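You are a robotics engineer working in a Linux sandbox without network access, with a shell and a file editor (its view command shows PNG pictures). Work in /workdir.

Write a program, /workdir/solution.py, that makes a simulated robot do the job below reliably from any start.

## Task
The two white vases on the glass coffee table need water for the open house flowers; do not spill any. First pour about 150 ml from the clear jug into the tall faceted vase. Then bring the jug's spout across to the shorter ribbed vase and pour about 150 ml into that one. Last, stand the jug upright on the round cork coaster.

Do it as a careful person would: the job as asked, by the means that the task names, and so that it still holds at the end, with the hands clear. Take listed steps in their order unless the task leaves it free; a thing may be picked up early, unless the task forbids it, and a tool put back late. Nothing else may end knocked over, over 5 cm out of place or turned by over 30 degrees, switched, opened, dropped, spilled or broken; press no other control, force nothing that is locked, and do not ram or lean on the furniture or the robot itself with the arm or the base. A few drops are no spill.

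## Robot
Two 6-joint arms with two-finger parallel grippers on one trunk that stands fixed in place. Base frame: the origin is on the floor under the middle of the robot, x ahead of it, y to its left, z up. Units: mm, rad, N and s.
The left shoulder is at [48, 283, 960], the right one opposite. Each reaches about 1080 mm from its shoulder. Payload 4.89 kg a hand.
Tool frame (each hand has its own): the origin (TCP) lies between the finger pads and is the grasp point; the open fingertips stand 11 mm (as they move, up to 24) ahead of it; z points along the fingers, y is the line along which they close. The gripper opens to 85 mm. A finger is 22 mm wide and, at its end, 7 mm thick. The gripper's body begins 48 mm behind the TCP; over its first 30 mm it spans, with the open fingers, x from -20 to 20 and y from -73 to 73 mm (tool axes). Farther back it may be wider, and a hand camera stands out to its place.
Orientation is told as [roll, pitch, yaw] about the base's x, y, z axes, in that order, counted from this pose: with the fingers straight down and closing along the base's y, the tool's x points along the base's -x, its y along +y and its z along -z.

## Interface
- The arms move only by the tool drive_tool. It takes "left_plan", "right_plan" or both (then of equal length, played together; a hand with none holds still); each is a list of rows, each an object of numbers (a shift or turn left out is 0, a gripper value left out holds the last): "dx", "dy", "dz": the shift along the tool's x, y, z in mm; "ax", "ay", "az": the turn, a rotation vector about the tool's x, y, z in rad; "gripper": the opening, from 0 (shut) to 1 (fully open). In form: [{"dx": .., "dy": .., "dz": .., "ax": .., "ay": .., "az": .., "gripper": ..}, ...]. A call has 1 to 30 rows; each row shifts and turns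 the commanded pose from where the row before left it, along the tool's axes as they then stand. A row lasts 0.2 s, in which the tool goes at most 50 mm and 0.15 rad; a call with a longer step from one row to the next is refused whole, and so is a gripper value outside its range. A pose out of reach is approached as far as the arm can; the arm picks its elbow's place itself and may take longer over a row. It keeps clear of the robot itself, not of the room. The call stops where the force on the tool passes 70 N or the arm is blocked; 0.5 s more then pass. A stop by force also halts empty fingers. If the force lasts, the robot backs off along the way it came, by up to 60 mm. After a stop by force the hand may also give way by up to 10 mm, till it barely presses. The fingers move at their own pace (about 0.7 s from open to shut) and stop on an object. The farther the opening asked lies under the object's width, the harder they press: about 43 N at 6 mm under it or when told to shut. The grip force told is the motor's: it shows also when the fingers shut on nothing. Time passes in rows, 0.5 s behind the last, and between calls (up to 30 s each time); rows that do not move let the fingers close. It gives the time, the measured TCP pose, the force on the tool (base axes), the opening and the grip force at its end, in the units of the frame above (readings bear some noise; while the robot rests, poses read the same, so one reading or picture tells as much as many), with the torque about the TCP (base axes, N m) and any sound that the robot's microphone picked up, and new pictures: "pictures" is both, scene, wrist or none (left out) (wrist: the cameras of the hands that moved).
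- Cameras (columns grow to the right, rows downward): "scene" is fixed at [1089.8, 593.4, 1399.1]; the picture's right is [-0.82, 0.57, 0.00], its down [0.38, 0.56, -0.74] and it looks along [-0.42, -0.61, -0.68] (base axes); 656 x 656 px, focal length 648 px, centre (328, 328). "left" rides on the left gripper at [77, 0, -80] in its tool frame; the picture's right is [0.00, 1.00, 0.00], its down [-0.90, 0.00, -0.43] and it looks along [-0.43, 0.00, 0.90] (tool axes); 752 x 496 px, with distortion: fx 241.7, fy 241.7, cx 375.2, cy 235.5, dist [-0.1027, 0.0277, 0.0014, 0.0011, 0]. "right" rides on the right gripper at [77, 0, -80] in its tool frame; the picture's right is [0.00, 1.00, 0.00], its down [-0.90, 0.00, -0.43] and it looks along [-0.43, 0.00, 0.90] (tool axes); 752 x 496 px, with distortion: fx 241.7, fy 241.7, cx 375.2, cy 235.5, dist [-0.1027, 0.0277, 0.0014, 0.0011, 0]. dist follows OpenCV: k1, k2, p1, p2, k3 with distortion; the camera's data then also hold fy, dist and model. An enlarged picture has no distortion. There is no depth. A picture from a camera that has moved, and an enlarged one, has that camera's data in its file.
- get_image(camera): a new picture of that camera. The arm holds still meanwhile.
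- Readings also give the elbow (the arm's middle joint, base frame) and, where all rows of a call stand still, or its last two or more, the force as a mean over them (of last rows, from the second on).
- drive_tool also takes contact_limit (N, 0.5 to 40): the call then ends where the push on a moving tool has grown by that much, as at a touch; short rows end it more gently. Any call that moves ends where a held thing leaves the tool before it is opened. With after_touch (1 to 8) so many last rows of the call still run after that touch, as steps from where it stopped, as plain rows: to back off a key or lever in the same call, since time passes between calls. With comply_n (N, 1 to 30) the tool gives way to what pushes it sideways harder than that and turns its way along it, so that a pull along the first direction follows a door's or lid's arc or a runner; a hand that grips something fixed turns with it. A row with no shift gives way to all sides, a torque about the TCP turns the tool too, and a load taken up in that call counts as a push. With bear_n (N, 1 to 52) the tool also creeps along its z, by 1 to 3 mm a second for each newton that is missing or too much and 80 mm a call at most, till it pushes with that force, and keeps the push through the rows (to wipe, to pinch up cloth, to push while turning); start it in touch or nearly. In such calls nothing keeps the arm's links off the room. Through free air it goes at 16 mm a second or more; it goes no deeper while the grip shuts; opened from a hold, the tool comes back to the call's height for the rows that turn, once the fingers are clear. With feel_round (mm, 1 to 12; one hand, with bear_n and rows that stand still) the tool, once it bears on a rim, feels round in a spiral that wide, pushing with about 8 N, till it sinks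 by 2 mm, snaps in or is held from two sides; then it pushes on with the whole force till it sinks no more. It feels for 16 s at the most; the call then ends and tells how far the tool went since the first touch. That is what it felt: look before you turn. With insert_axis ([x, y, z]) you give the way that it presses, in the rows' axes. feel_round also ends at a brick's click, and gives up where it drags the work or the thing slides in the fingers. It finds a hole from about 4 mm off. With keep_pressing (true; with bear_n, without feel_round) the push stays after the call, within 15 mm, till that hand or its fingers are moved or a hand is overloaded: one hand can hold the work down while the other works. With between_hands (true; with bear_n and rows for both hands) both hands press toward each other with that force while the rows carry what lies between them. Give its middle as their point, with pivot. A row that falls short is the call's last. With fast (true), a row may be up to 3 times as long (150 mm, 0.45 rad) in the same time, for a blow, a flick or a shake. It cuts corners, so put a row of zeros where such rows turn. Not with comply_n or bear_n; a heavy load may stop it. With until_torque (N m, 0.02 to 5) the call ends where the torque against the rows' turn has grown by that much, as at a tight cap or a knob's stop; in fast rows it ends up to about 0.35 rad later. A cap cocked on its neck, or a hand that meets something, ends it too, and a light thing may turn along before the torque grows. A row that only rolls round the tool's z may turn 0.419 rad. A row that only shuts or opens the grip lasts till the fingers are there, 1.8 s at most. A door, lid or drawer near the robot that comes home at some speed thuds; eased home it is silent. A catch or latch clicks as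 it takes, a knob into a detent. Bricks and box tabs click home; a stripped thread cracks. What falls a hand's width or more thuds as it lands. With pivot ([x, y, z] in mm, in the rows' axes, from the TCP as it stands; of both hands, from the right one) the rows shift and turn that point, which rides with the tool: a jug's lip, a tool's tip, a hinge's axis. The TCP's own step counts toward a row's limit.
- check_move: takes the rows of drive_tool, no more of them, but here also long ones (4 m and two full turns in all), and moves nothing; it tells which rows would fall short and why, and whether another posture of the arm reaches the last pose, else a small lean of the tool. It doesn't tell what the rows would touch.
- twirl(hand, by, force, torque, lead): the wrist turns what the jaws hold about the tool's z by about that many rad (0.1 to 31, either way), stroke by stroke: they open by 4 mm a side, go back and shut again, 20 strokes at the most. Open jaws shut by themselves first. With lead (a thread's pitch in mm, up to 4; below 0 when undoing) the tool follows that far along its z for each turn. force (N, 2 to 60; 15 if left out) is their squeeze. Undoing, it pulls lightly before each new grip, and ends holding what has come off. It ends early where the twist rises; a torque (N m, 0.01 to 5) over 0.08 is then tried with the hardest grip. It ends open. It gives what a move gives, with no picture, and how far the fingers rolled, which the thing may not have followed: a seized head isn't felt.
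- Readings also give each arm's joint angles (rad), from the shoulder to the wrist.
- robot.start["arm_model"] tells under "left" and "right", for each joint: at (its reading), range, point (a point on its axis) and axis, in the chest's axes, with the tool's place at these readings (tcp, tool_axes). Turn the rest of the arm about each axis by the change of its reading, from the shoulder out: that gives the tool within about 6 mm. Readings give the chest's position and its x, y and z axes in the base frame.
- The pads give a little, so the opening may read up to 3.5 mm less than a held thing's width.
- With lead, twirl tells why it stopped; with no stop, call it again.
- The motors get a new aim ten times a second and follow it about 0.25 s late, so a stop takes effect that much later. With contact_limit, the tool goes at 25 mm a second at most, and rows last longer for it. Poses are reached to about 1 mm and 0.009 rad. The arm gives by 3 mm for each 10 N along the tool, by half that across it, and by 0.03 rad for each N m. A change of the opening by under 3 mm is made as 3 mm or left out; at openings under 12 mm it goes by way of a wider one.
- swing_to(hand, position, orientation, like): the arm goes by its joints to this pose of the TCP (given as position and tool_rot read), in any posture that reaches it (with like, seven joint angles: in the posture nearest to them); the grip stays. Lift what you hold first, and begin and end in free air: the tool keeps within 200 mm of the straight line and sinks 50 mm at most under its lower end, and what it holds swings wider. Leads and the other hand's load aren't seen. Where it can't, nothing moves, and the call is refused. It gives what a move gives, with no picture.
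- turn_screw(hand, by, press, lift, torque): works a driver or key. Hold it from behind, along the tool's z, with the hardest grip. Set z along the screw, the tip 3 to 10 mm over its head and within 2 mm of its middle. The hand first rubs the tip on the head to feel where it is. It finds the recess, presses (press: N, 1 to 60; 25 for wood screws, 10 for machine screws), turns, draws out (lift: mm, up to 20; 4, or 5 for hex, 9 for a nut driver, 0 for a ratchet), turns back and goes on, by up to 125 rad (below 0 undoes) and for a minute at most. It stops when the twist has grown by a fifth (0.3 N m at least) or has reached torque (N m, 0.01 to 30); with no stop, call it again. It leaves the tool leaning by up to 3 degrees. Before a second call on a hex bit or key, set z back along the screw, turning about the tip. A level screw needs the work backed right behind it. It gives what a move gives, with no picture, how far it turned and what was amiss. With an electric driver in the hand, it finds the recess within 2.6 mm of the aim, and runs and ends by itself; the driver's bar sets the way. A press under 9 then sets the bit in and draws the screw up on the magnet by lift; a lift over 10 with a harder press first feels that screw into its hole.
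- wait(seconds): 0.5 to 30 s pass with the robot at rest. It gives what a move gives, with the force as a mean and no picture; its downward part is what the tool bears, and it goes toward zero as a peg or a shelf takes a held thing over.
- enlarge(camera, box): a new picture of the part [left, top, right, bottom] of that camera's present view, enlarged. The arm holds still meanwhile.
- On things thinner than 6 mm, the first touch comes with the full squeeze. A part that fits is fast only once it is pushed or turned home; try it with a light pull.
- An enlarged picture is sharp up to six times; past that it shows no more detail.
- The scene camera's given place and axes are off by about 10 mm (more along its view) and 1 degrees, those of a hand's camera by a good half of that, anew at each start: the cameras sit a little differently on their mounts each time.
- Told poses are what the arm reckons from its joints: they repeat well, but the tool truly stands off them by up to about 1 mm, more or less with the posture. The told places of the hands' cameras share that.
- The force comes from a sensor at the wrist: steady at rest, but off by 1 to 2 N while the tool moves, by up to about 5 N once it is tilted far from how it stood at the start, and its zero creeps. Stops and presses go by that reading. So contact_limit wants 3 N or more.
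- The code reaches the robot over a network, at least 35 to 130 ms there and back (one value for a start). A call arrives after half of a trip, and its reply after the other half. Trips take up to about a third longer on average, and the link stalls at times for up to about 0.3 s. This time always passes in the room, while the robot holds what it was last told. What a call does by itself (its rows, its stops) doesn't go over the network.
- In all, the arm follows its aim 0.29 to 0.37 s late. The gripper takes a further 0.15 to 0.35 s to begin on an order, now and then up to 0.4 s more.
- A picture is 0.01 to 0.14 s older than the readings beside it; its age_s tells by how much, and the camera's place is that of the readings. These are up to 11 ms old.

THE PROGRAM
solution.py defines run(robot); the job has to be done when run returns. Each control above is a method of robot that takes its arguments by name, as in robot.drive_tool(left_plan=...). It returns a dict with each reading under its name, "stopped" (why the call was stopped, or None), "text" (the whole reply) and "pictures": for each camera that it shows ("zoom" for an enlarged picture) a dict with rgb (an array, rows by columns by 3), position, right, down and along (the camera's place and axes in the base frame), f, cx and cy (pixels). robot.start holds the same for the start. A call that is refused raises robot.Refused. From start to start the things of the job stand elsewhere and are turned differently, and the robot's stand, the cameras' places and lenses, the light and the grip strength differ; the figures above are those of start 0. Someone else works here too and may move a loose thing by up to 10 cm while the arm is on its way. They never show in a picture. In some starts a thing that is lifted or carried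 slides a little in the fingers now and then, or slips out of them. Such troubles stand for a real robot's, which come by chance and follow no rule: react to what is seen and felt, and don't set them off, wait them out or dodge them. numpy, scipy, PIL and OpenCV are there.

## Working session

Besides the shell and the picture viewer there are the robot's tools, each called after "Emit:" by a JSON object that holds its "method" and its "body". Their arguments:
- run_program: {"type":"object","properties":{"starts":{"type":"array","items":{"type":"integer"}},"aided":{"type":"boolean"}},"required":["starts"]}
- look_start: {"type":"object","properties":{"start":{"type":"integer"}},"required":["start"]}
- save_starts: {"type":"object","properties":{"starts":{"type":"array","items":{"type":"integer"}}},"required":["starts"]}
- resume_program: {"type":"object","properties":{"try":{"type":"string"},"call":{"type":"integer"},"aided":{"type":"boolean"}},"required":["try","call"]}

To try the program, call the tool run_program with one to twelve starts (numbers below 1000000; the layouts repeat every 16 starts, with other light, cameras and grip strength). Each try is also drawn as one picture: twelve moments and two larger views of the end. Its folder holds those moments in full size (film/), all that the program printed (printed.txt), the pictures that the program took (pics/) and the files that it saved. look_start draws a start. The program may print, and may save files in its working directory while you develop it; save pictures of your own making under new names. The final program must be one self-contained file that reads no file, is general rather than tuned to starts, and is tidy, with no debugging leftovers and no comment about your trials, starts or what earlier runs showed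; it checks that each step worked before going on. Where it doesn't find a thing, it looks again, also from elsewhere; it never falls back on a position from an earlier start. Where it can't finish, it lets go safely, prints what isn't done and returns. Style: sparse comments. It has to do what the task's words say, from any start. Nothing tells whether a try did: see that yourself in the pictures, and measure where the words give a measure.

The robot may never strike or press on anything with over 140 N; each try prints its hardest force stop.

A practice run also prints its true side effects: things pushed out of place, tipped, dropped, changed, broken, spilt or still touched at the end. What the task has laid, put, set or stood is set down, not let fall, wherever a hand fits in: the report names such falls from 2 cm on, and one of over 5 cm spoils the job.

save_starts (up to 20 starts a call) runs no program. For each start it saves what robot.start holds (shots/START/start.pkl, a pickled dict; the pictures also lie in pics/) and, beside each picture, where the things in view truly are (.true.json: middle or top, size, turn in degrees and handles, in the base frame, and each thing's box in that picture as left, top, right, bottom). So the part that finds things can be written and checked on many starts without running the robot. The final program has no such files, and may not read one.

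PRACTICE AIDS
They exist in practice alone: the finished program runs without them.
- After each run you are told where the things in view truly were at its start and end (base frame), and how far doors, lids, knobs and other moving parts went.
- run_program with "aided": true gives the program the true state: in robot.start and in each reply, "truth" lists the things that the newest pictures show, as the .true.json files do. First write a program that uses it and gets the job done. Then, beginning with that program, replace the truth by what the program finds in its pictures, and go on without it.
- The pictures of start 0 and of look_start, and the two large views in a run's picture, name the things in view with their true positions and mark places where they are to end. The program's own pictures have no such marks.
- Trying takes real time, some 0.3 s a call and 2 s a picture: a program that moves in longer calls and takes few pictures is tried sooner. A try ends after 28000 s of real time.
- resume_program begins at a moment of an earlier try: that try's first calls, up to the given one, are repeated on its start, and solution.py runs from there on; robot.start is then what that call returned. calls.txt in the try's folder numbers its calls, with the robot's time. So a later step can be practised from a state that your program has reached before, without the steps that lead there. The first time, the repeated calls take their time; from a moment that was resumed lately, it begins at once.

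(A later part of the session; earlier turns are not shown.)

View /workdir/pics/all_scene.png

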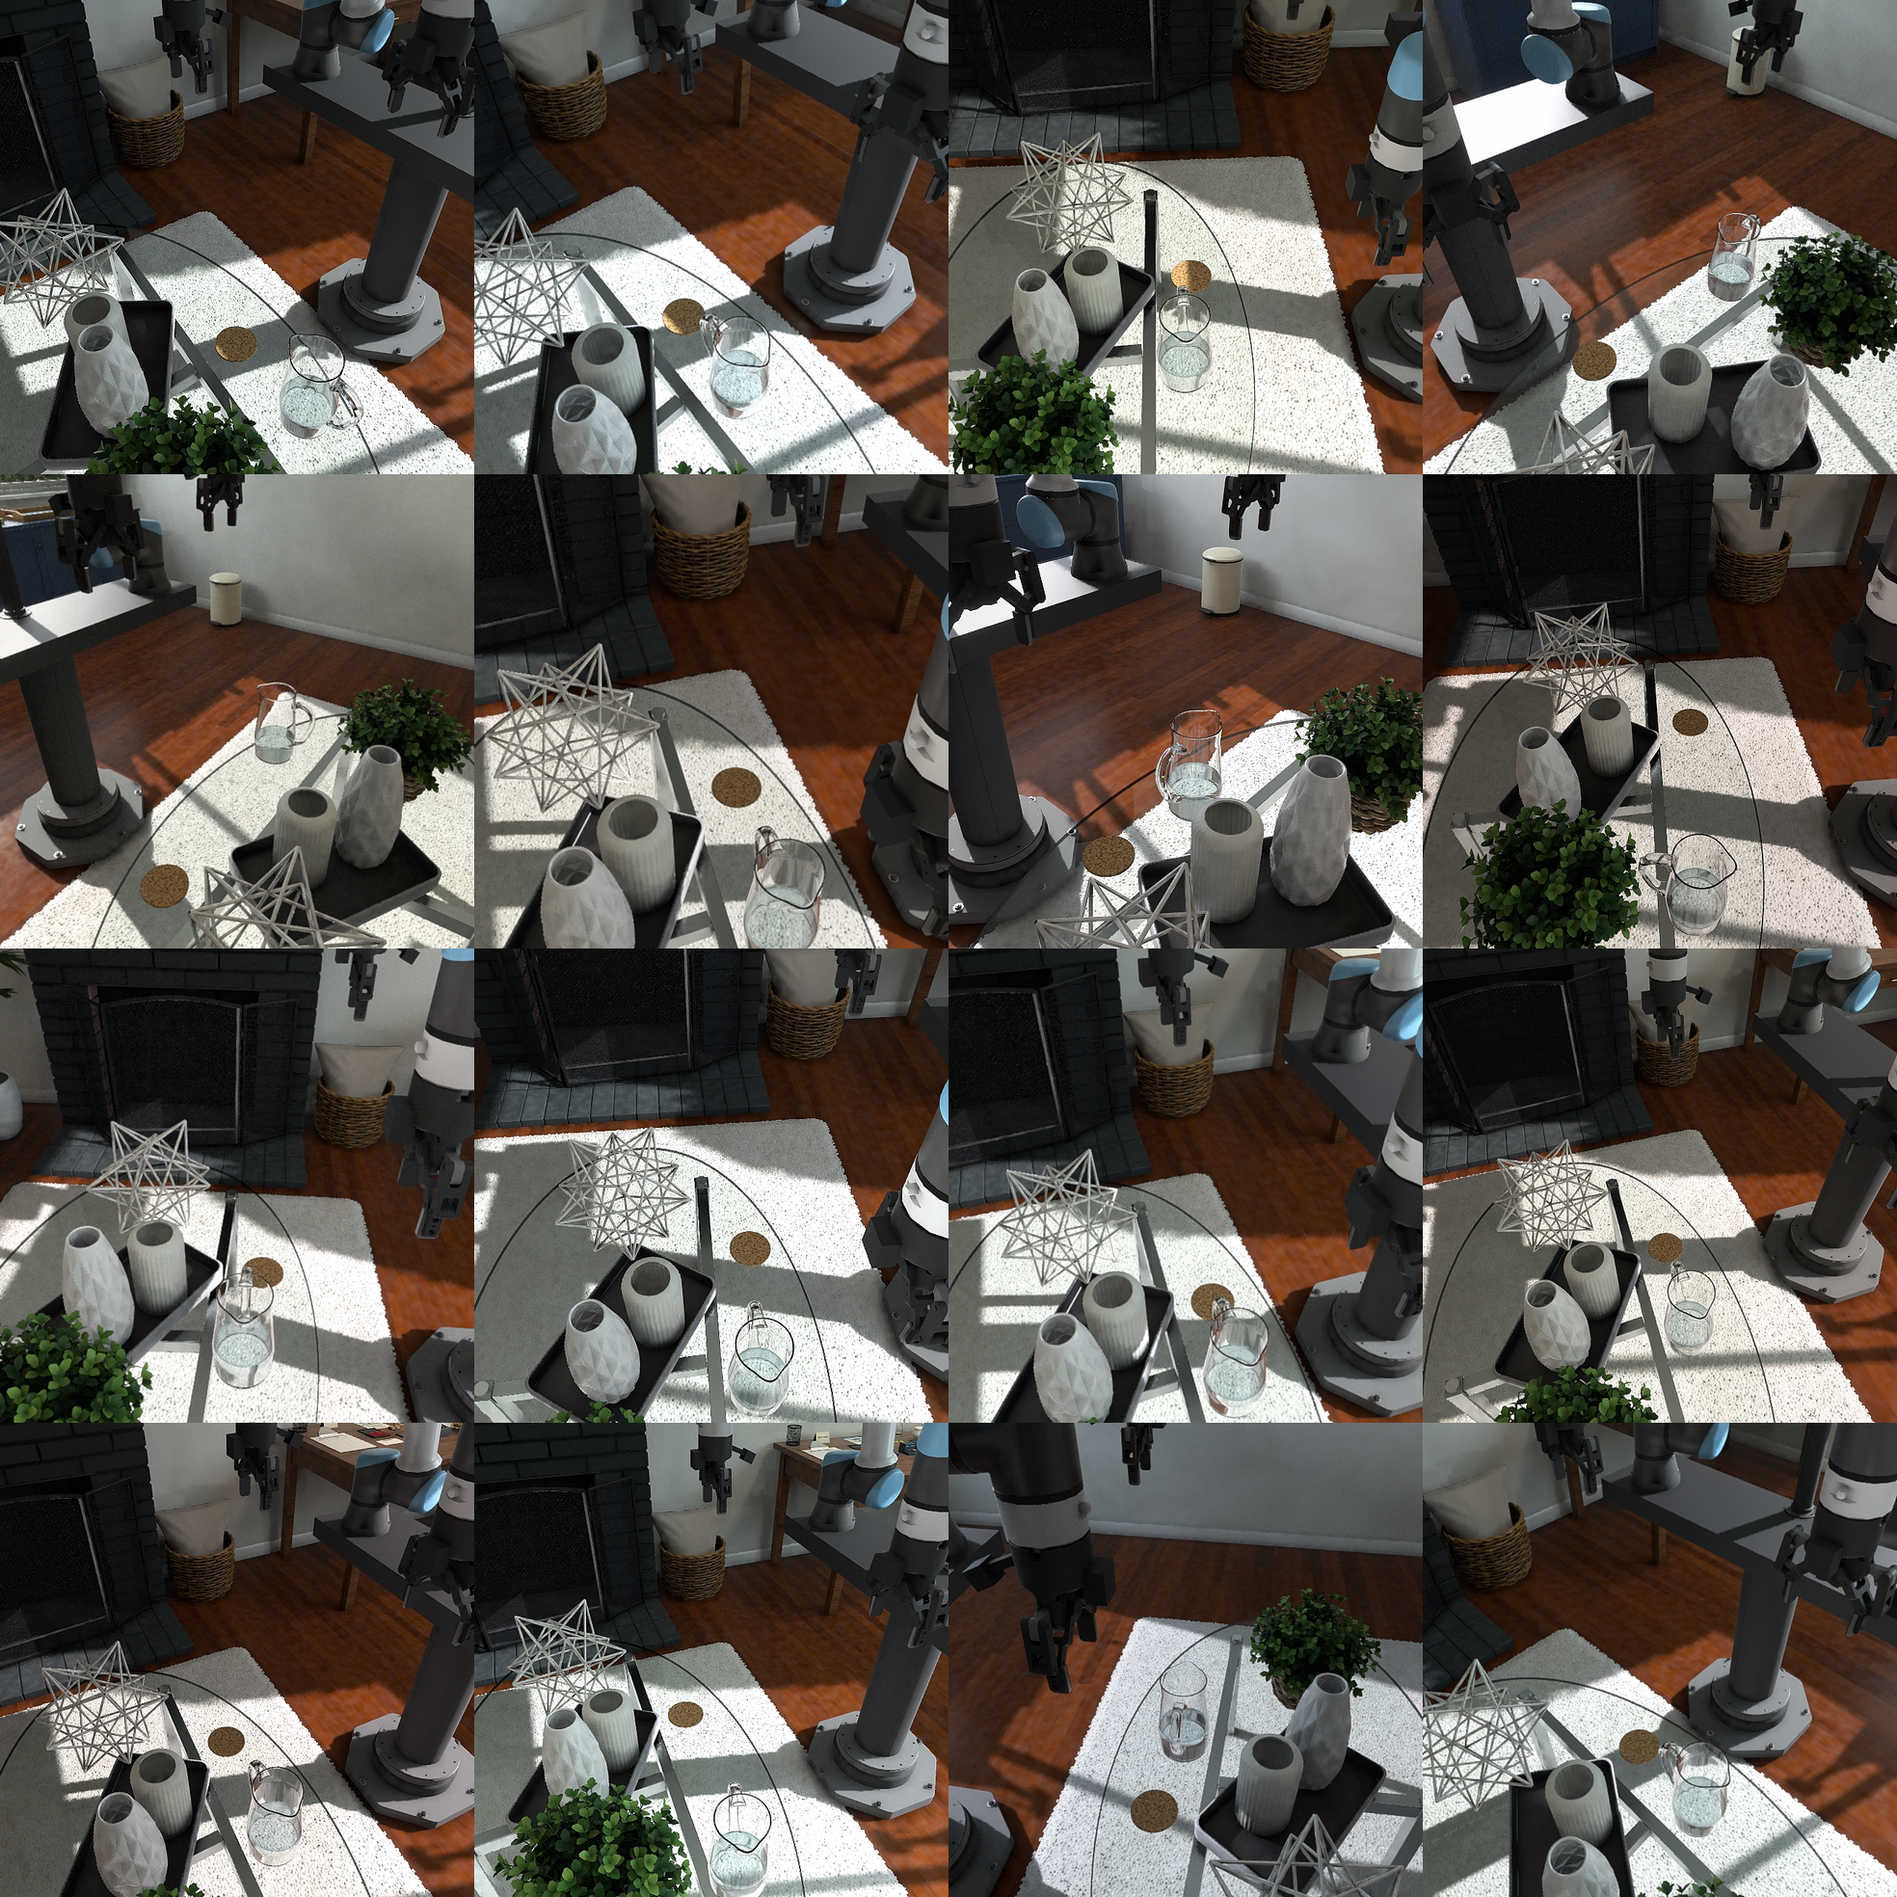

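View /workdir/pics/all_left.png

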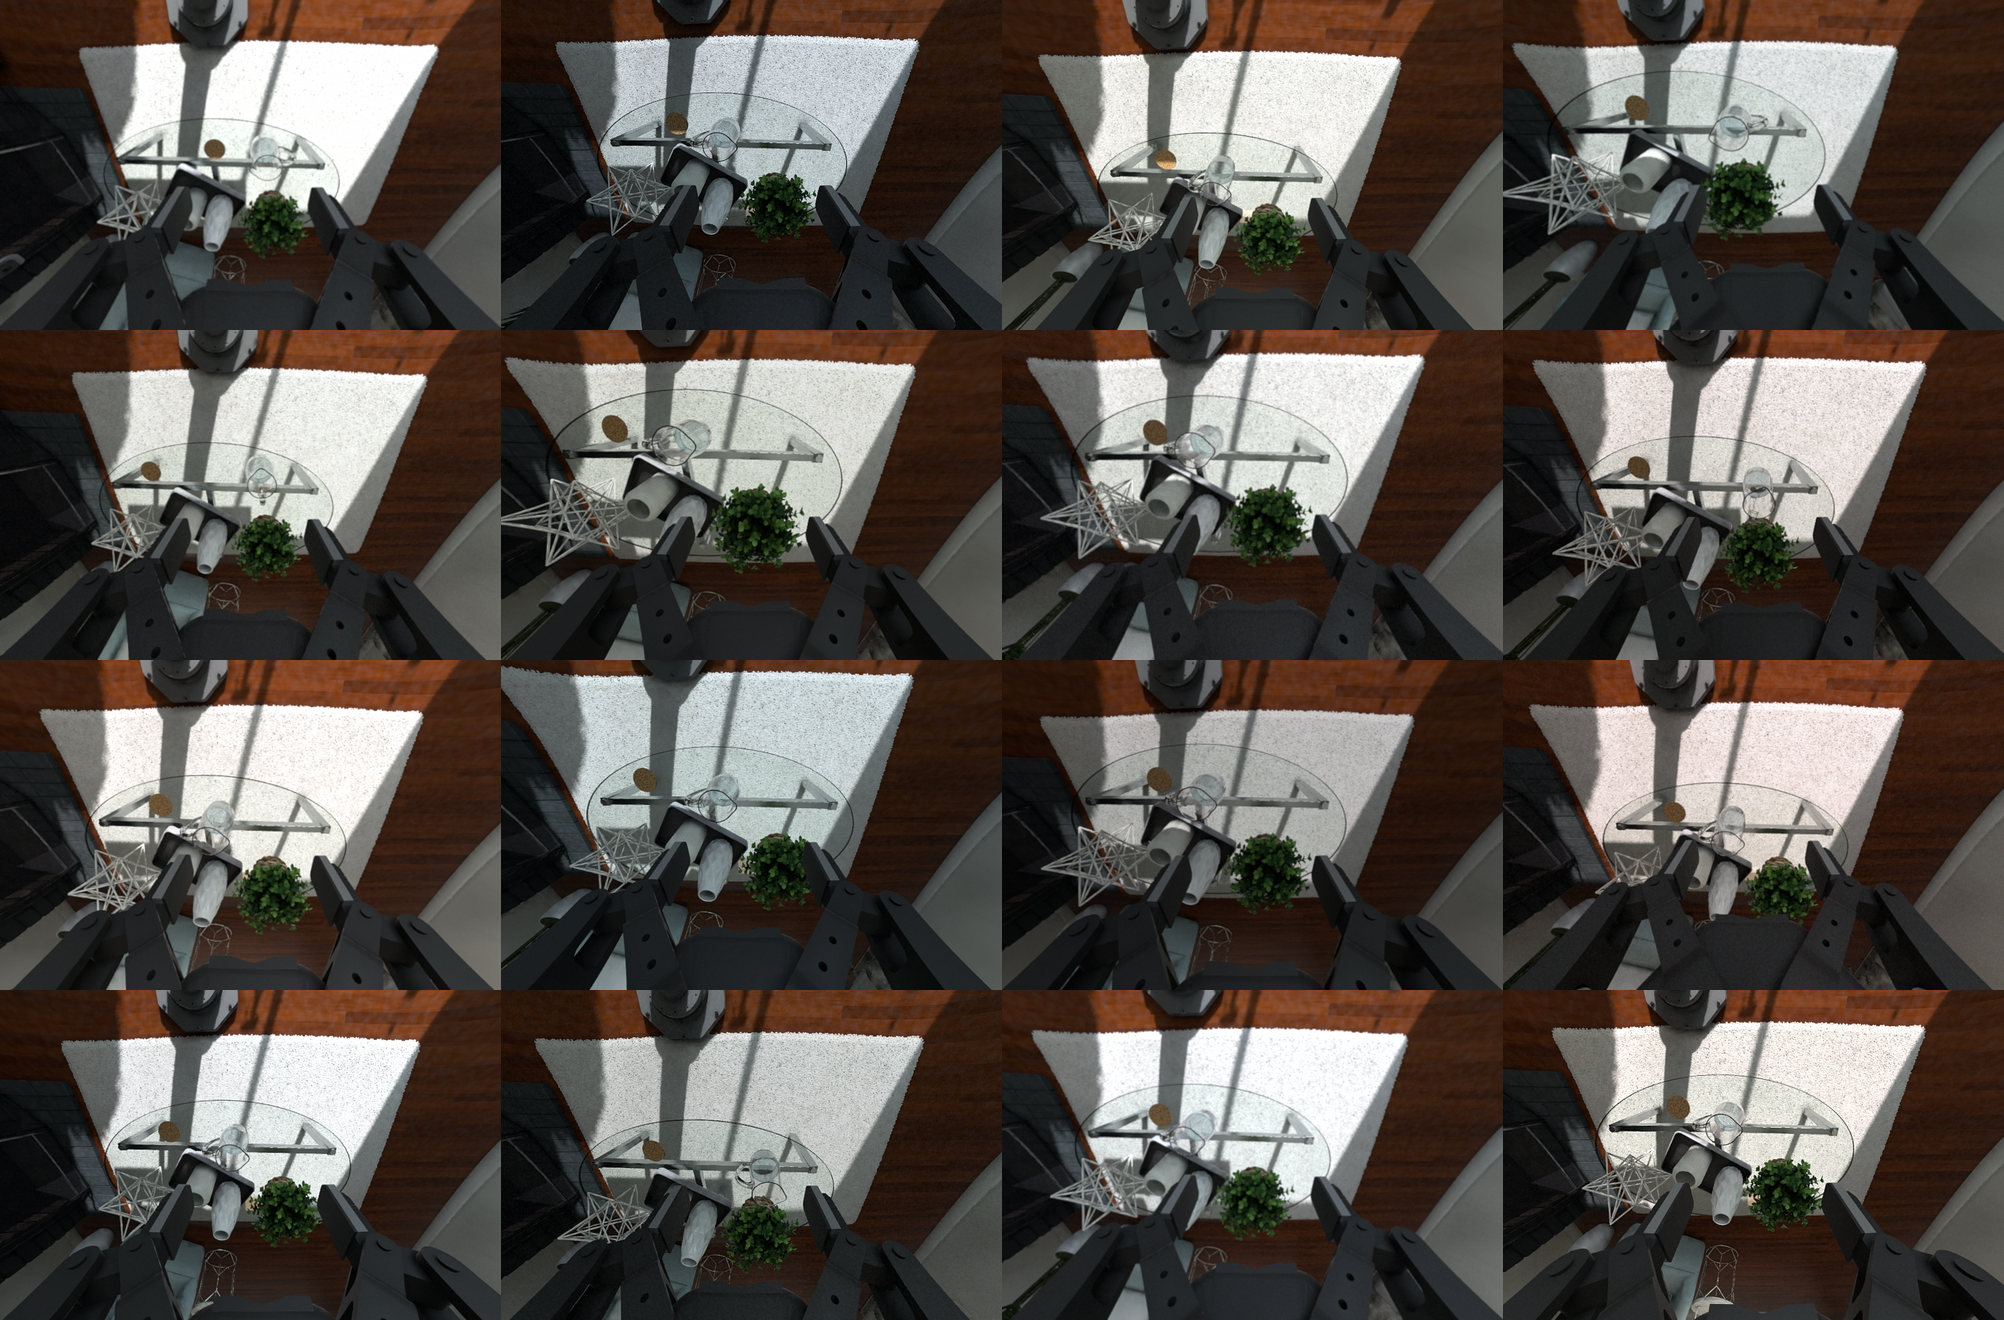

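```bash
mkdir -p /workdir/dev && cd /workdir && cat > dev/base.py <<'E'
import pickle, time, json
import numpy as np, cv2
from scipy.spatial.transform import Rotation as Rot
R0=np.diag([-1.,1,-1])
def unit(v): v=np.asarray(v,float); return v/np.linalg.norm(v)
def rv(v): return Rot.from_rotvec(v).as_matrix()
def Rz(a): return rv([0,0,a])
def Ry(a): return rv([0,a,0])
def pose(r,h): return np.array(r[h+'_position'],float), Rot.from_euler('xyz',r[h+'_tool_rot']).as_matrix()@R0
def rpy(R): return Rot.from_matrix(R@R0).as_euler('xyz').tolist()
def rows_between(p0,R0_,p1,R1,step=40,turn=0.12):
    w=Rot.from_matrix(R0_.T@R1).as_rotvec()
    n=max(1,int(np.ceil(max(np.linalg.norm(p1-p0)/step,np.linalg.norm(w)/turn))))
    return [(p0+(p1-p0)*k/n,R0_@rv(w*k/n)) for k in range(1,n+1)]
def to_rows(p,R,path):
    rows=[]
    for q,Q in path:
        d=R.T@(q-p); a=Rot.from_matrix(R.T@Q).as_rotvec()
        rows.append(dict(zip(('dx','dy','dz','ax','ay','az'),map(float,[*d,*a])))); p,R=q,Q
    return rows
class H:
    def __init__(s,robot): s.robot=robot; s.r=robot.start; s.log=[]
    def pose(s,h): return pose(s.r,h)
    def path(s,h,path,**k):
        rows=to_rows(*s.pose(h),path)
        for i in range(0,len(rows),30):
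            s.r=s.robot.drive_tool(**{h+'_plan':rows[i:i+30]},**k)
            if s.r['stopped']: print('STOPPED',s.r['stopped']); break
        return s.r
    def go(s,h,p,R,step=40,turn=.12,**k):
        p=np.array(p,float)
        s.path(h,rows_between(*s.pose(h),p,R,step,turn),**k)
        q,Q=s.pose(h)
        e=np.linalg.norm(q-p); a=Rot.from_matrix(Q.T@R).magnitude()
        if e>3 or a>.02: print('off',h,p.round(),e,a,s.r['text'][:300])
    def grip(s,h,g): s.r=s.robot.drive_tool(**{h+'_plan':[{'gripper':g}]}); return s.r
    def snap(s,cam,name,box=None):
        r=s.robot.get_image(camera=cam) if box is None else s.robot.enlarge(camera=cam,box=[int(b) for b in box])
        pic=r['pictures'][cam if box is None else 'zoom']
        pickle.dump(dict(pic=pic,r={k:v for k,v in r.items() if k!='pictures'},last={k:v for k,v in s.r.items() if k!='pictures'}),open(name+'.pkl','wb'))
        return pic
def project(c,P):
    d=np.asarray(P,float)-c['position']
    z=d@c['along']; x=d@c['right']/z; y=d@c['down']/z
    if 'dist' in c:
        k1,k2,p1,p2,k3=c['dist']; r2=x*x+y*y; g=1+k1*r2+k2*r2*r2+k3*r2**3
        x,y=x*g+2*p1*x*y+p2*(r2+2*x*x),y*g+p1*(r2+2*y*y)+2*p2*x*y
    return np.stack([c['cx']+c['f']*x,c['cy']+c.get('fy',c['f'])*y],-1)
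CAM=np.array([77.,0,-80]); CAMR=Ry(-np.arctan2(.4303,.9027))
def look_pose(eye,target,up):
    z=unit(np.array(target,float)-eye); x=unit(np.array(up,float)-z*(z@up))
    R=np.c_[x,np.cross(z,x),z]@CAMR.T
    return np.array(eye,float)-R@CAM,R
def boxof(c,P,m=5):
    uv=project(c,P); lo=uv.min(0)-m; hi=uv.max(0)+m
    h,w=c['rgb'].shape[:2]
    return [max(0,lo[0]),max(0,lo[1]),min(w,hi[0]),min(h,hi[1])]
def cube(c,s): return np.array([[c[0]+i*s[0]/2,c[1]+j*s[1]/2,c[2]+k*s[2]/2] for i in(-1,1) for j in(-1,1) for k in(-1,1)])
def truth(r): return {t['name']:t for t in r['truth']}
E
cat > dev/e1.py <<'E'
def run(robot):
    h=H(robot); T=truth(robot.start); print(T)
    J=np.array(T['water jug']['centre']); A=np.array(T['tall faceted vase']['centre']); B=np.array(T['ribbed vase']['centre'])
    views=[('top',J+[0,20,400],J+[0,20,0],[-1,0,0],J,(130,190,215)),
           ('tall',A+[-60,0,370],A+[0,0,130],[-1,0,0],A+[0,0,100],(130,130,80)),
           ('rib',B+[-60,0,370],B+[0,0,90],[-1,0,0],B+[0,0,70],(130,130,80)),
           ('obl',J+[-250,0,300],J,[-1,0,0],J,(130,190,215)),
           ('side1',J+[-330,0,105],J+[0,0,40],[0,0,-1],J,(130,190,215)),
           ('side2',J+[-330,0,0],J+[0,0,0],[0,0,-1],J,(130,190,215))]
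    for n,e,t,up,c,s in views:
        p,R=look_pose(e,t,np.array(up,float))
        print(n,p,rpy(R))
        h.go('left',p,R); print(h.r['text'])
        pic=h.snap('left',n)
        z=h.snap('left',n+'_z',boxof(pic,cube(c,s)))
        print({k:(v.shape if k=='rgb' else v) for k,v in z.items()})
    c=robot.start['pictures']['scene']
    h.snap('scene','scene_z',boxof(c,cube(J,(130,190,215))))
E
cat dev/base.py dev/e1.py > solution.py
```

```text
(no output)
```

Emit:
{"method": "run_program", "body": {"starts": [2], "aided": true}}

```text
start 2: the program ran to its end; ended at 11 s after 19 calls; force stops 0; side effects: none; picture: runs/002_start2/film.png
truly, at the start (base frame, mm): water jug middle [780.0, 324.0, 565.0], turned -90.0 degrees; tall faceted vase middle [1067.0, 305.0, 603.0], turned -90.0 degrees; ribbed vase middle [972.0, 194.0, 561.0], turned -90.0 degrees; coaster top [750.0, 85.0, 466.0], turned 5.0 degrees
truly, at the end (base frame, mm): water jug middle [780.0, 324.0, 565.0], turned -90.0 degrees; tall faceted vase middle [1067.0, 305.0, 603.0], turned -90.0 degrees; ribbed vase middle [972.0, 194.0, 561.0], turned -90.0 degrees; coaster top [750.0, 85.0, 466.0], turned 5.0 degrees; coaster middle [750.0, 85.0, 463.0], turned 5.0 degrees
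truly, parts that move: boxwood sprigs turns from -10 (shut) to 10 (open) degrees: 0 at the start, 0 to 0 on the way, 0 at the end
26, 0.29]
left_opening: 85.3
left_gripper_force: 0.1
left_joint angles: [-0.126, 1.222, 0.0, 2.365, 4.505, 1.471, -0.075]
left_elbow: [456.9, 462.9, 1105.0]
right_position: [544.9, -131.8, 1057.1]
right_tool_rot: [-0.002, -0.002, 0.0]
right_force: [0.6, -0.6, -0.7]
right_wrist_torque: [0.1, 0.06, 0.0]
right_opening: 85.3
right_gripper_force: 0.0
right_joint angles: [0.297, 0.152, 0.0, 1.627, 1.78, 1.573, 0.297]
right_elbow: [119.0, -395.2, 1379.9]
left joints allow a turn about the tool's z of: [2.967, -3.142]
chest position: [0.1, -0.0, 959.8]
chest axes: [[1.0, 0.0, -0.0001], [0.0, 1.0, 0.0], [0.0001, 0.0, 1.0]]
{'position': array([447.7, 323.5, 670.9]), 'right': array([-2.e-04,  1.e+00, -3.e-04]), 'down': array([2.015e-01, 3.000e-04, 9.795e-01]), 'along': array([ 9.795e-01,  1.000e-04, -2.015e-01]), 'f': 643.3, 'cx': 375.7, 'cy': 346.3, 'age_s': 0.052, 'rgb': (497, 752, 3)}
side2 [555.34776315 324.         600.08345479] [0.0, -1.12597728372723, 0.0]
off left [555. 324. 600.] 19.083724042082608 0.045305941813756884 time_s: 11.2
left_position: [558.4, 323.1, 618.9]
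left_tool_rot: [-0.01, -1.081, 0.012]
left_force: [1.8, -2.0, 0.7]
left_wrist_torque: [0.1, 0.24, 0.28]
left_opening: 85.3
left_gripper_force: 0.0
left_joint angles: [-0.134, 1.524, 0.0, 2.162, 4.761, 1.45, -0.059]
left_elbow: [481.9, 470.0, 980.1]
l
time_s: 11.2
left_position: [558.4, 323.1, 618.9]
left_tool_rot: [-0.01, -1.081, 0.012]
left_force: [1.8, -2.0, 0.7]
left_wrist_torque: [0.1, 0.24, 0.28]
left_opening: 85.3
left_gripper_force: 0.0
left_joint angles: [-0.134, 1.524, 0.0, 2.162, 4.761, 1.45, -0.059]
left_elbow: [481.9, 470.0, 980.1]
left hand out of reach, approached as far as the arm can: row 3 (row 3: joint 4 at its end (1 is at the shoulder); short by 19.0 mm and 0.052 rad)
right_position: [544.8, -131.8, 1057.1]
right_tool_rot: [-0.002, -0.002, 0.0]
right_force: [-0.1, -0.3, -0.2]
right_wrist_torque: [0.05, -0.02, 0.0]
right_opening: 85.3
right_gripper_force: 0.1
right_joint angles: [0.297, 0.152, 0.0, 1.627, 1.78, 1.573, 0.297]
right_elbow: [120.0, -393.9, 1380.1]
left joints allow a turn about the tool's z of: [2.967, -2.967]
chest position: [0.0, -0.0, 959.8]
chest axes: [[1.0, 0.0, 0.0], [0.0, 1.0, 0.0], [0.0, 0.0, 1.0]]
{'position': array([450.5, 322.4, 588. ]), 'right': array([-0.001 ,  1.    , -0.0052]), 'down': array([0.0466, 0.0053, 0.9989]), 'along': array([ 9.989e-01,  7.000e-04, -4.660e-02]), 'f': 578.1, 'cx': 374.4, 'cy': 269.6, 'age_s': 0.039, 'rgb': (497, 752, 3)}
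```

```bash
cd /workdir && ls -R runs/002_start2 | head -70; cat runs/002_start2/calls.txt | cut -c1-200 | head -8; grep -E "force|torque|position" runs/002_start2/printed.txt | grep -E "^left" | head -30
```

```text
runs/002_start2:
calls.txt
film
film.png
obl.pkl
obl_z.pkl
pics
printed.txt
rib.pkl
rib_z.pkl
scene_z.pkl
side1.pkl
side1_z.pkl
side2.pkl
side2_z.pkl
solution.py
tall.pkl
tall_z.pkl
top.pkl
top_z.pkl

runs/002_start2/film:
00_0s.png
01_0s.png
02_5s.png
03_5s.png
04_5s.png
05_5s.png
06_11s.png
07_11s.png
08_11s.png
09_11s.png
10_11s.png
11_11s.png

runs/002_start2/pics:
000_left.json
000_left.png
000_right.json
000_right.png
000_scene.json
000_scene.png
002_left.json
002_left.png
003_zoom.json
003_zoom.png
005_left.json
005_left.png
006_zoom.json
006_zoom.png
009_left.json
009_left.png
010_zoom.json
010_zoom.png
012_left.json
012_left.png
013_zoom.json
013_zoom.png
015_left.json
015_left.png
016_zoom.json
016_zoom.png
019_left.json
019_left.png
020_zoom.json
020_zoom.png
021_zoom.json
021_zoom.png
1 2.7 s drive_tool
2 2.8 s get_image
3 2.8 s enlarge
4 4.1 s drive_tool
5 4.1 s get_image
6 4.2 s enlarge
7 5.2 s drive_tool
8 5.3 s get_image
left_position: [814.8, 344.0, 859.8]
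left_force: [-0.4, 0.2, 0.3]
left_wrist_torque: [-0.04, -0.14, -0.01]
left_gripper_force: 0.0
left_position: [866.2, 336.5, 863.1]
left_force: [-0.2, 1.3, 0.2]
left_wrist_torque: [-0.16, -0.08, 0.04]
left_gripper_force: 0.0
left_position: [866.2, 336.5, 863.1]
left_force: [-0.2, 1.3, 0.2]
left_wrist_torque: [-0.16, -0.08, 0.04]
left_gripper_force: 0.0
left_position: [868.0, 331.5, 862.2]
left_force: [0.4, 0.5, 0.6]
left_wrist_torque: [-0.06, 0.0, -0.01]
left_gripper_force: 0.1
left_position: [868.0, 331.5, 862.2]
left_force: [0.4, 0.5, 0.6]
left_wrist_torque: [-0.06, 0.0, -0.01]
left_gripper_force: 0.1
left_position: [625.1, 323.2, 807.0]
left_force: [0.6, -0.8, 0.8]
left_wrist_torque: [0.12, 0.14, 0.03]
left_gripper_force: 0.0
left_position: [558.8, 323.9, 684.5]
left_force: [1.9, -2.2, 0.6]
left_wrist_torque: [0.16, 0.26, 0.29]
left_gripper_force: 0.1
left_position: [558.4, 323.1, 618.9]
left_force: [1.8, -2.0, 0.7]
```

```bash
cd /workdir && cat > dev/mont.py <<'E'
import sys
from PIL import Image
out,cols,w=sys.argv[1],int(sys.argv[2]),int(sys.argv[3]); fs=sys.argv[4:]
ims=[Image.open(f).convert('RGB') for f in fs]
h=max(int(i.height*w/i.width) for i in ims)
M=Image.new('RGB',(w*cols,h*((len(ims)+cols-1)//cols)))
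for k,i in enumerate(ims): M.paste(i.resize((w,int(i.height*w/i.width)),Image.LANCZOS),((k%cols)*w,(k//cols)*h))
M.save(out)
E
P=runs/002_start2/pics; python3 dev/mont.py pics/m.png 2 752 $P/002_left.png $P/003_zoom.png $P/013_zoom.png $P/016_zoom.png $P/020_zoom.png $P/006_zoom.png; grep -n -A3 "^off" runs/002_start2/printed.txt | cut -c1-200; grep "out of reach" runs/002_start2/printed.txt
```

```text
25:off left [1067.  305.  879.] 203.49365890299472 0.18917016130114095 time_s: 4.1
26-left_position: [866.2, 336.5, 863.1]
27-left_tool_rot: [0.002, 0.389, 0.0]
28-left_force: [-0.2, 1.3, 0.2]
--
58:off left [968. 194. 835.] 172.34669239240756 0.14828775333750238 time_s: 5.2
59-left_position: [868.0, 331.5, 862.2]
60-left_tool_rot: [0.002, 0.382, 0.0]
61-left_force: [0.4, 0.5, 0.6]
--
135:off left [555. 324. 600.] 19.083724042082608 0.045305941813756884 time_s: 11.2
136-left_position: [558.4, 323.1, 618.9]
137-left_tool_rot: [-0.01, -1.081, 0.012]
138-left_force: [1.8, -2.0, 0.7]
left hand out of reach, approached as far as the arm can: row 2 (row 2: joint 3 at its end (1 is at the shoulder); short by 21.0 mm and 0.017 rad)
left hand out of reach, approached as far as the arm can: row 1 (row 1: joint 3 at its end (1 is at the shoulder); short by 30.0 mm and 0.017 rad)
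left hand out of reach, approached as far as the arm can: row 3 (row 3: joint 4 at its end (1 is at the shoulder); short by 19.0 mm and 0.052 rad)
```

View /workdir/pics/m.png

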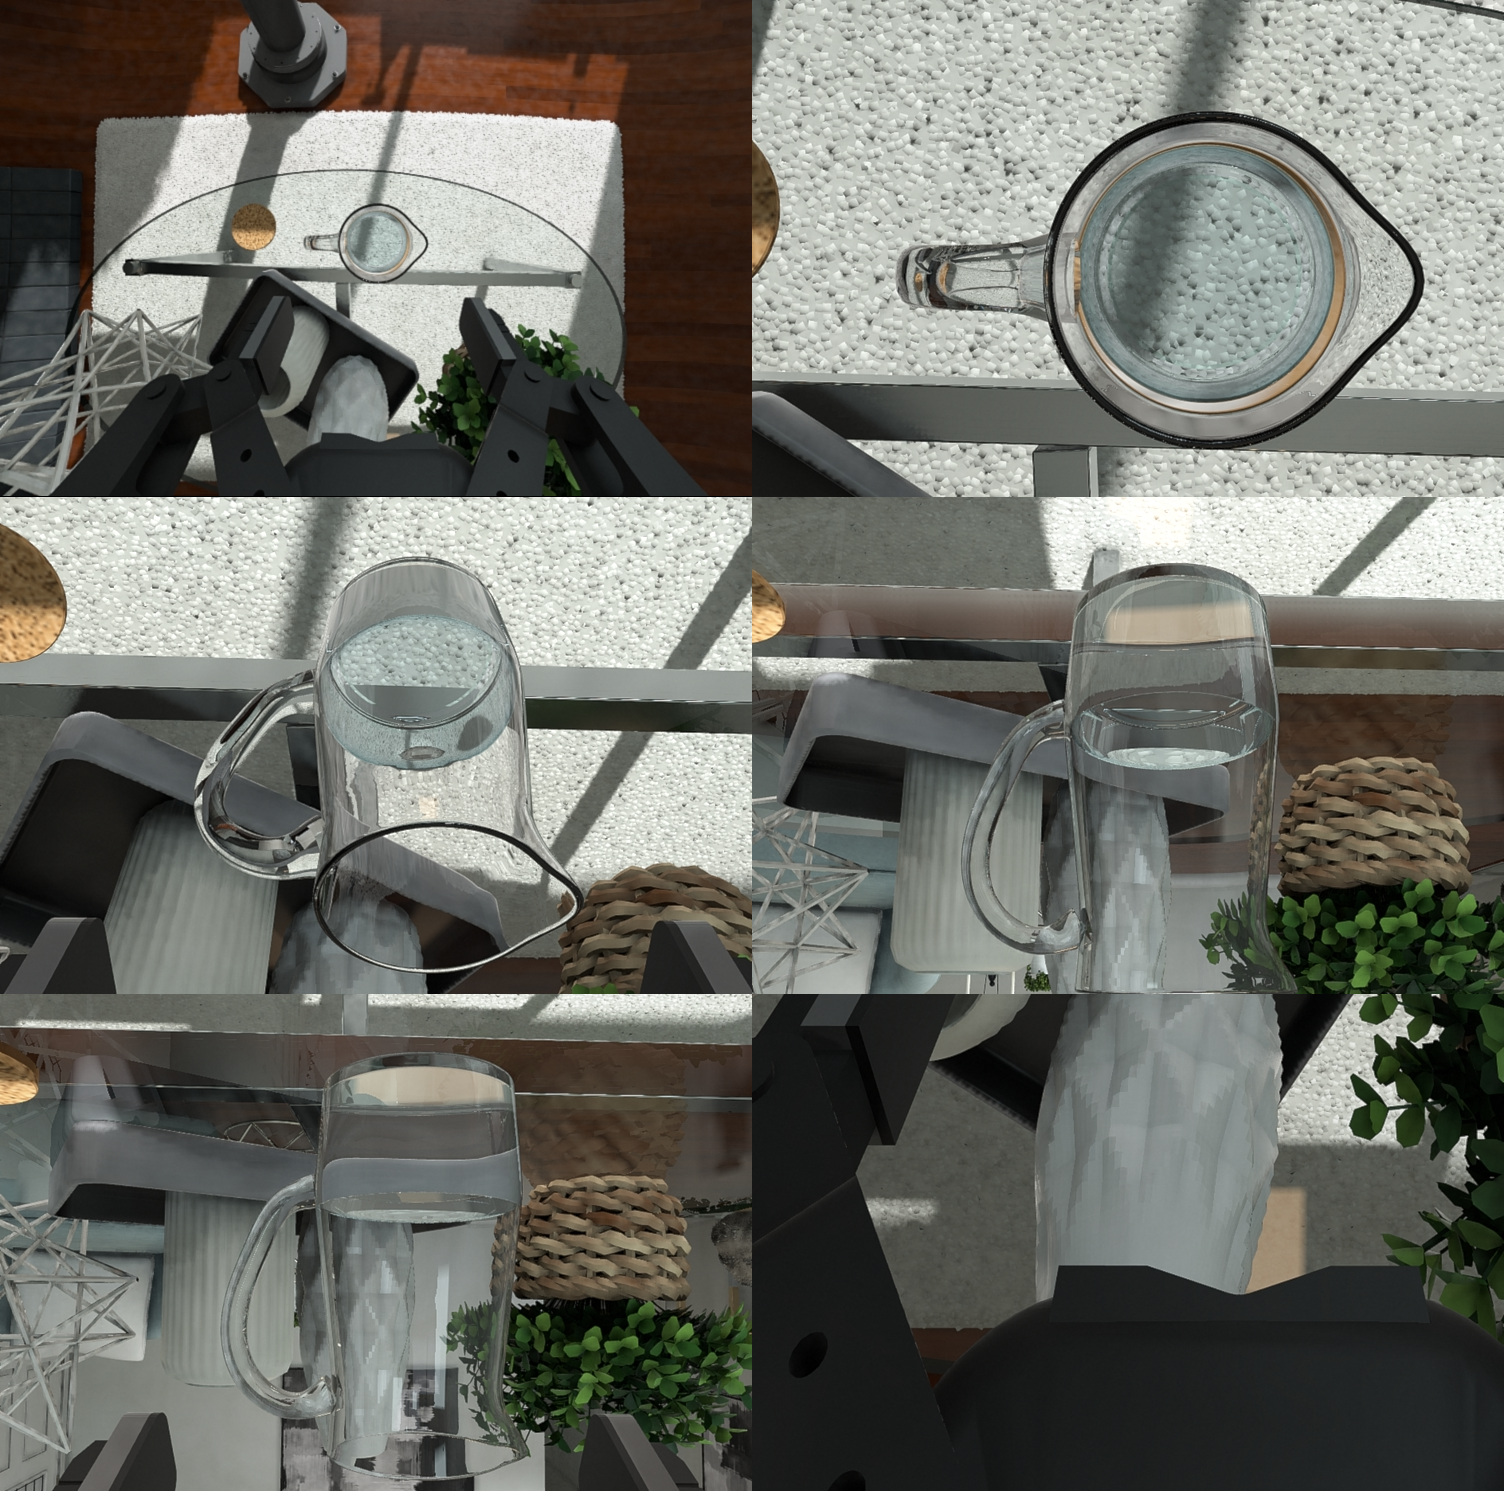

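```bash
cd /workdir && cat > dev/rect.py <<'E'
import sys; sys.path.insert(0,'/workdir/dev')
from base import *
def load(f): return pickle.load(open(f,'rb'))['pic']
def rect(c,o,eu,ev,ur,vr,s=5,grid=10):
    u=np.arange(ur[0],ur[1],1/s); v=np.arange(vr[1],vr[0],-1/s)
    P=np.array(o,float)+u[None,:,None]*np.array(eu,float)+v[:,None,None]*np.array(ev,float)
    uv=project(c,P).astype(np.float32)
    im=cv2.remap(c['rgb'],uv[...,0]-.5,uv[...,1]-.5,cv2.INTER_CUBIC)[...,::-1].copy()
    if grid:
      for a in range(int(np.ceil(ur[0]/grid))*grid,int(ur[1]),grid):
        for b in range(int(np.ceil(vr[0]/grid))*grid,int(vr[1]),grid):
            x,y=int((a-ur[0])*s),int((vr[1]-b)*s)
            cv2.circle(im,(x,y),1 if (a%50 or b%50) else 3,(0,0,255),-1)
        if a%(2*grid)==0: cv2.putText(im,str(a),(int((a-ur[0])*s)-12,12),0,.4,(0,255,255),1)
      for b in range(int(np.ceil(vr[0]/grid))*grid,int(vr[1]),grid):
        if b%(2*grid)==0: cv2.putText(im,str(b),(0,int((vr[1]-b)*s)+4),0,.4,(0,255,255),1)
    return im
E
python3 - <<'E'
import sys; sys.path.insert(0,'dev')
from rect import *
d='runs/002_start2/'
a=rect(load(d+'side2_z.pkl'),[780,324,460],[0,1,0],[0,0,1],(-110,110),(-10,230),4)
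b=rect(load(d+'side1_z.pkl'),[780,324,460],[0,1,0],[0,0,1],(-110,110),(-10,230),4)
cv2.imwrite('pics/m.png',np.hstack([a,b]))
a=rect(load(d+'top_z.pkl'),[780,324,668],[0,1,0],[1,0,0],(-110,110),(-70,70),5)
cv2.imwrite('pics/m2.png',a)
E
```

```text
(no output)
```

View /workdir/pics/m.png

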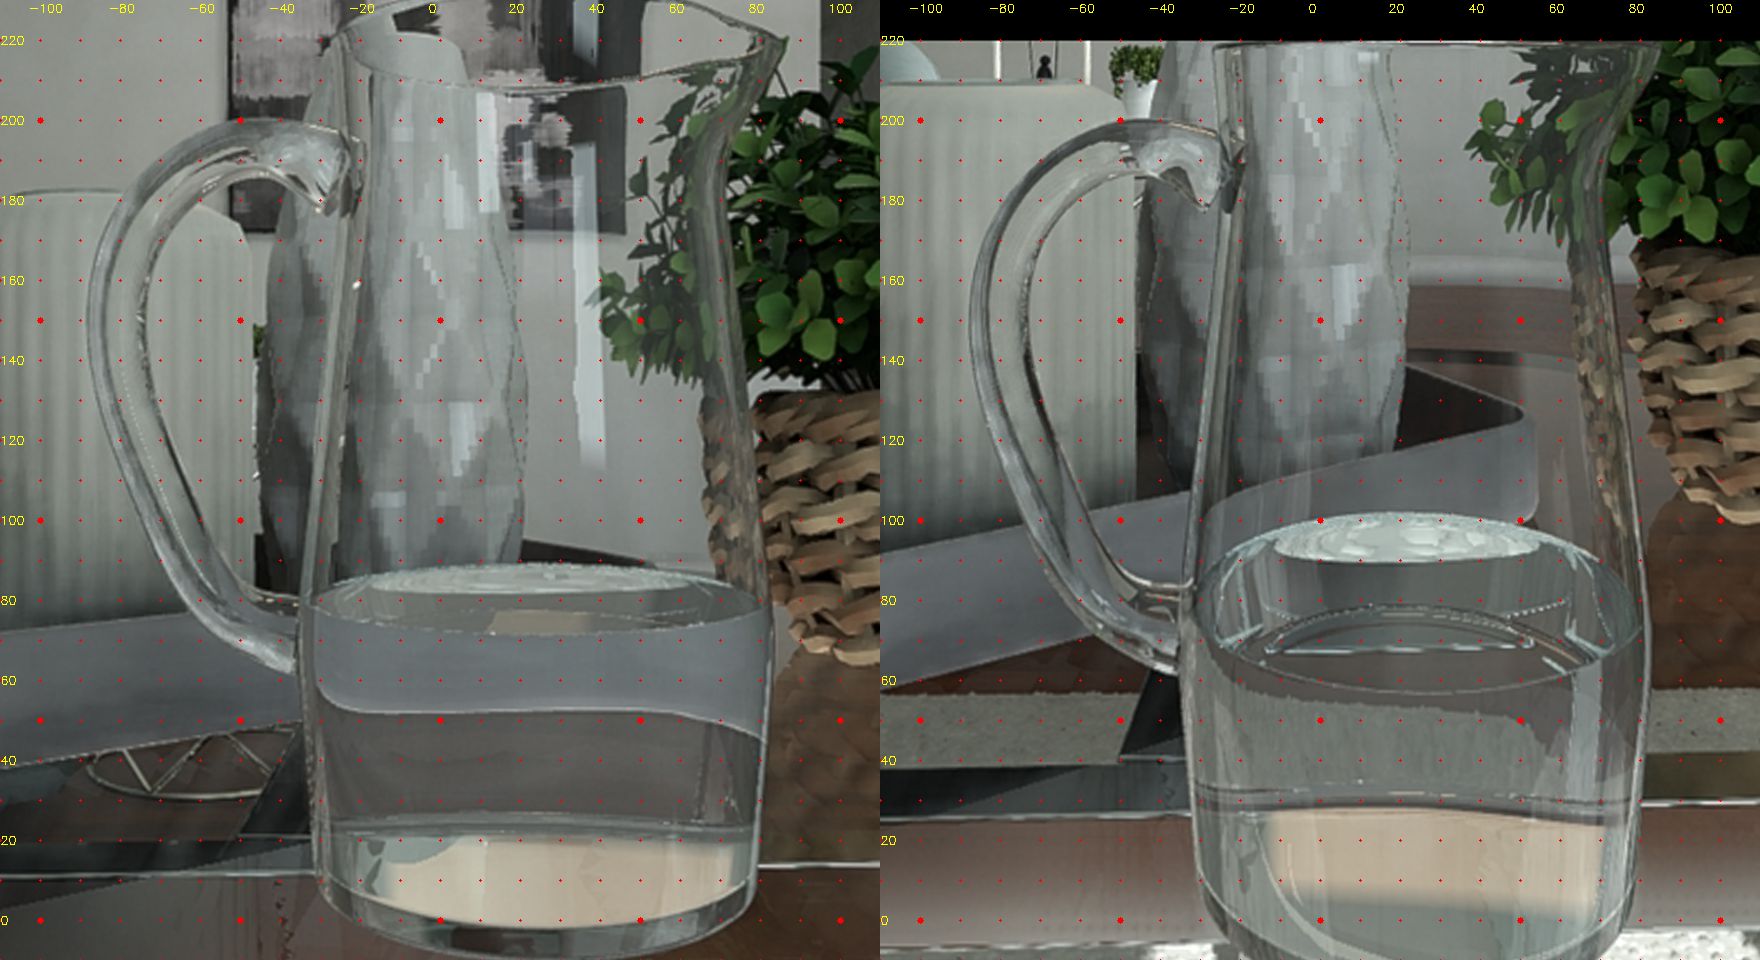

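View /workdir/pics/m2.png

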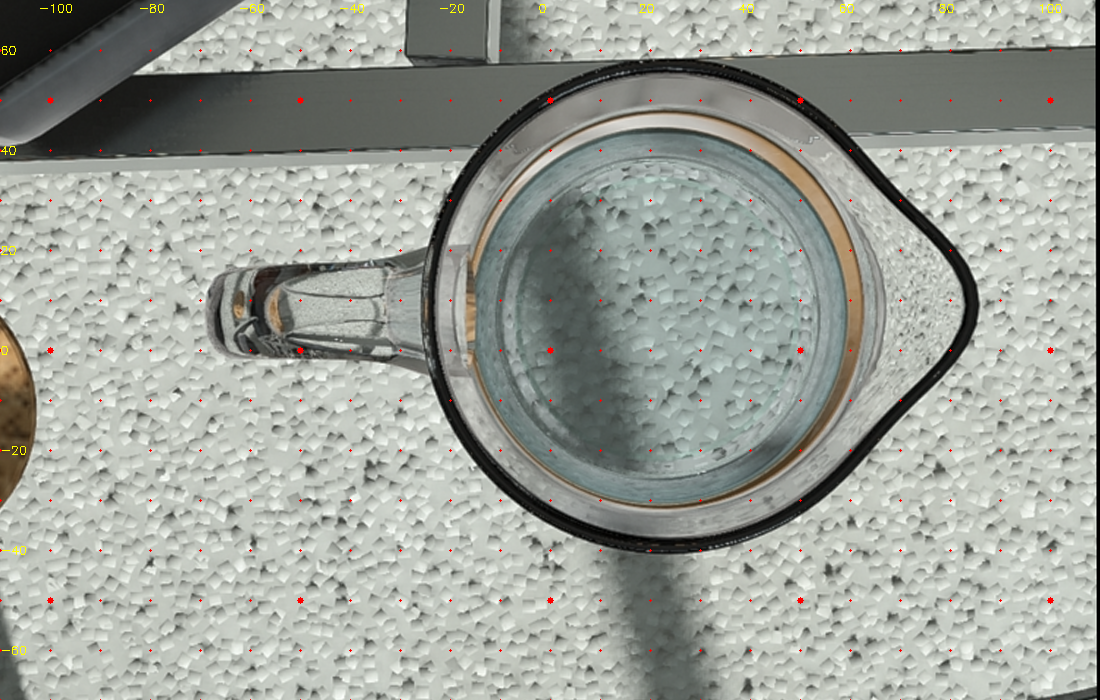

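```bash
cd /workdir && cat >> dev/base.py <<'E'
class Kin:
    IDX=[0,1,3,4,5,6]
    def __init__(s,start,h):
        m=start['arm_model'][h]; c=np.array(start['chest position'])
        s.at=np.array(m['at'])[s.IDX]; s.ax=np.array([unit(m['axis'][i]) for i in s.IDX]); s.pt=np.array(m['point'])[s.IDX]+c
        s.lo,s.hi=np.array(m['range'])[s.IDX].T; s.tcp=np.array(m['tcp'])+c
        s.R=Rot.from_matrix(np.array(m['tool_axes']).T).as_matrix()
    def fk(s,q):
        M=Rot.from_rotvec(s.ax*(q-s.at)[:,None]).as_matrix(); A=np.eye(3); t=np.zeros(3); pts=[];axs=[]
        for i in range(6):
            pts.append(A@s.pt[i]+t); axs.append(A@s.ax[i]); t=t+A@(s.pt[i]-M[i]@s.pt[i]); A=A@M[i]
        return A@s.tcp+t,A@s.R,np.array(pts),np.array(axs)
    def ik(s,p,R,q,n=60):
        q=np.array(q,float)
        for _ in range(n):
            a,A,pts,axs=s.fk(q); e=np.r_[(p-a)/300,Rot.from_matrix(R@A.T).as_rotvec()]
            if np.abs(e).max()<1e-3: return q
            J=np.c_[np.cross(axs,a-pts)/300,axs].T
            d=J.T@np.linalg.solve(J@J.T+1e-4*np.eye(6),e)
            q=np.clip(q+d*min(1,.4/np.abs(d).max()),s.lo,s.hi)
    def all(s,p,R):
        out=[]
        for q4 in(0,1.5,3,4.4):
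          for q5 in(-1.57,1.57):
            for q6 in(-2,0,2):
                q=s.ik(p,R,[0,.6,1.4,q4,q5,q6])
                if q is not None and not any(np.abs(q-o).max()<.05 for o in out): out.append(q)
        return out
def q7(q): return [float(x) for x in np.insert(q,2,0)]
def q6(r,h): return np.array(r[h+'_joint angles'])[Kin.IDX]
def frame(z,x):
    z=unit(z); x=unit(np.array(x,float)-z*(z@np.array(x,float))); return np.c_[x,np.cross(z,x),z]
E
python3 - <<'E'
import sys; sys.path.insert(0,'dev')
from base import *
np.set_printoptions(precision=2,suppress=True,linewidth=150)
s=pickle.load(open('shots/1/start.pkl','rb'))
for h in('left','right'):
  k=Kin(s,h); print(h,k.fk(q6(s,h))[0],pose(s,h)[0])
  for n,R in dict(B=frame([1,0,0],[0,0,1]),B30=frame([.866,0,-.5],[0,0,1]),A0=frame([0,1,0],[0,0,1]),A45=frame([0,1,-1],[0,0,1]),A90=frame([0,0,-1],[0,1,0])).items():
    for q in k.all(np.array([756,125,600.]),R): print(n,q,k.fk(q)[2][3:5].round().ravel())
E
```

```text
left [ 637.95  344.13 1061.63] [ 638.3  344.1 1061.2]
B [ 0.33  1.3   1.54  1.27 -1.9  -0.  ] [555. 245. 700. 514. 125. 700.]
B30 [ 0.31  1.15  1.4   0.44 -1.84  0.16] [634. 230. 807. 596. 109. 807.]
B30 [ 0.31  1.43  1.5   3.96  1.84 -2.98] [535. 262. 636. 497. 141. 636.]
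A45 [ 0.43  1.38  0.82  1.8   2.27 -1.  ] [725. 108. 810. 672.  -8. 810.]
A90 [ 0.22  1.14  1.28  2.42  1.57 -1.35] [687. 271. 842. 658. 147. 842.]
right [ 640.5  -106.    989.65] [ 640.  -105.7  989.2]
B [ 0.69  1.52  0.86  0.8  -2.26 -0.  ] [594.  27. 700. 514. 125. 700.]
B30 [ 0.66  1.54  0.49 -0.18 -2.13  0.37] [671.  60. 802. 593. 161. 802.]
B30 [ 0.66  1.58  0.92  3.44  2.13 -2.77] [577. -12. 640. 500.  89. 640.]
A0 [ 0.23  1.66  0.5   0.6  -0.23 -0.  ] [ 785. -241.  700.  756. -117.  700.]
A45 [0.32 1.4  1.   2.71 0.84 2.01] [ 706. -197.  741.  666.  -76.  741.]
A90 [0.51 1.44 0.58 2.03 1.57 2.08] [731. -35. 842. 669.  76. 842.]
```

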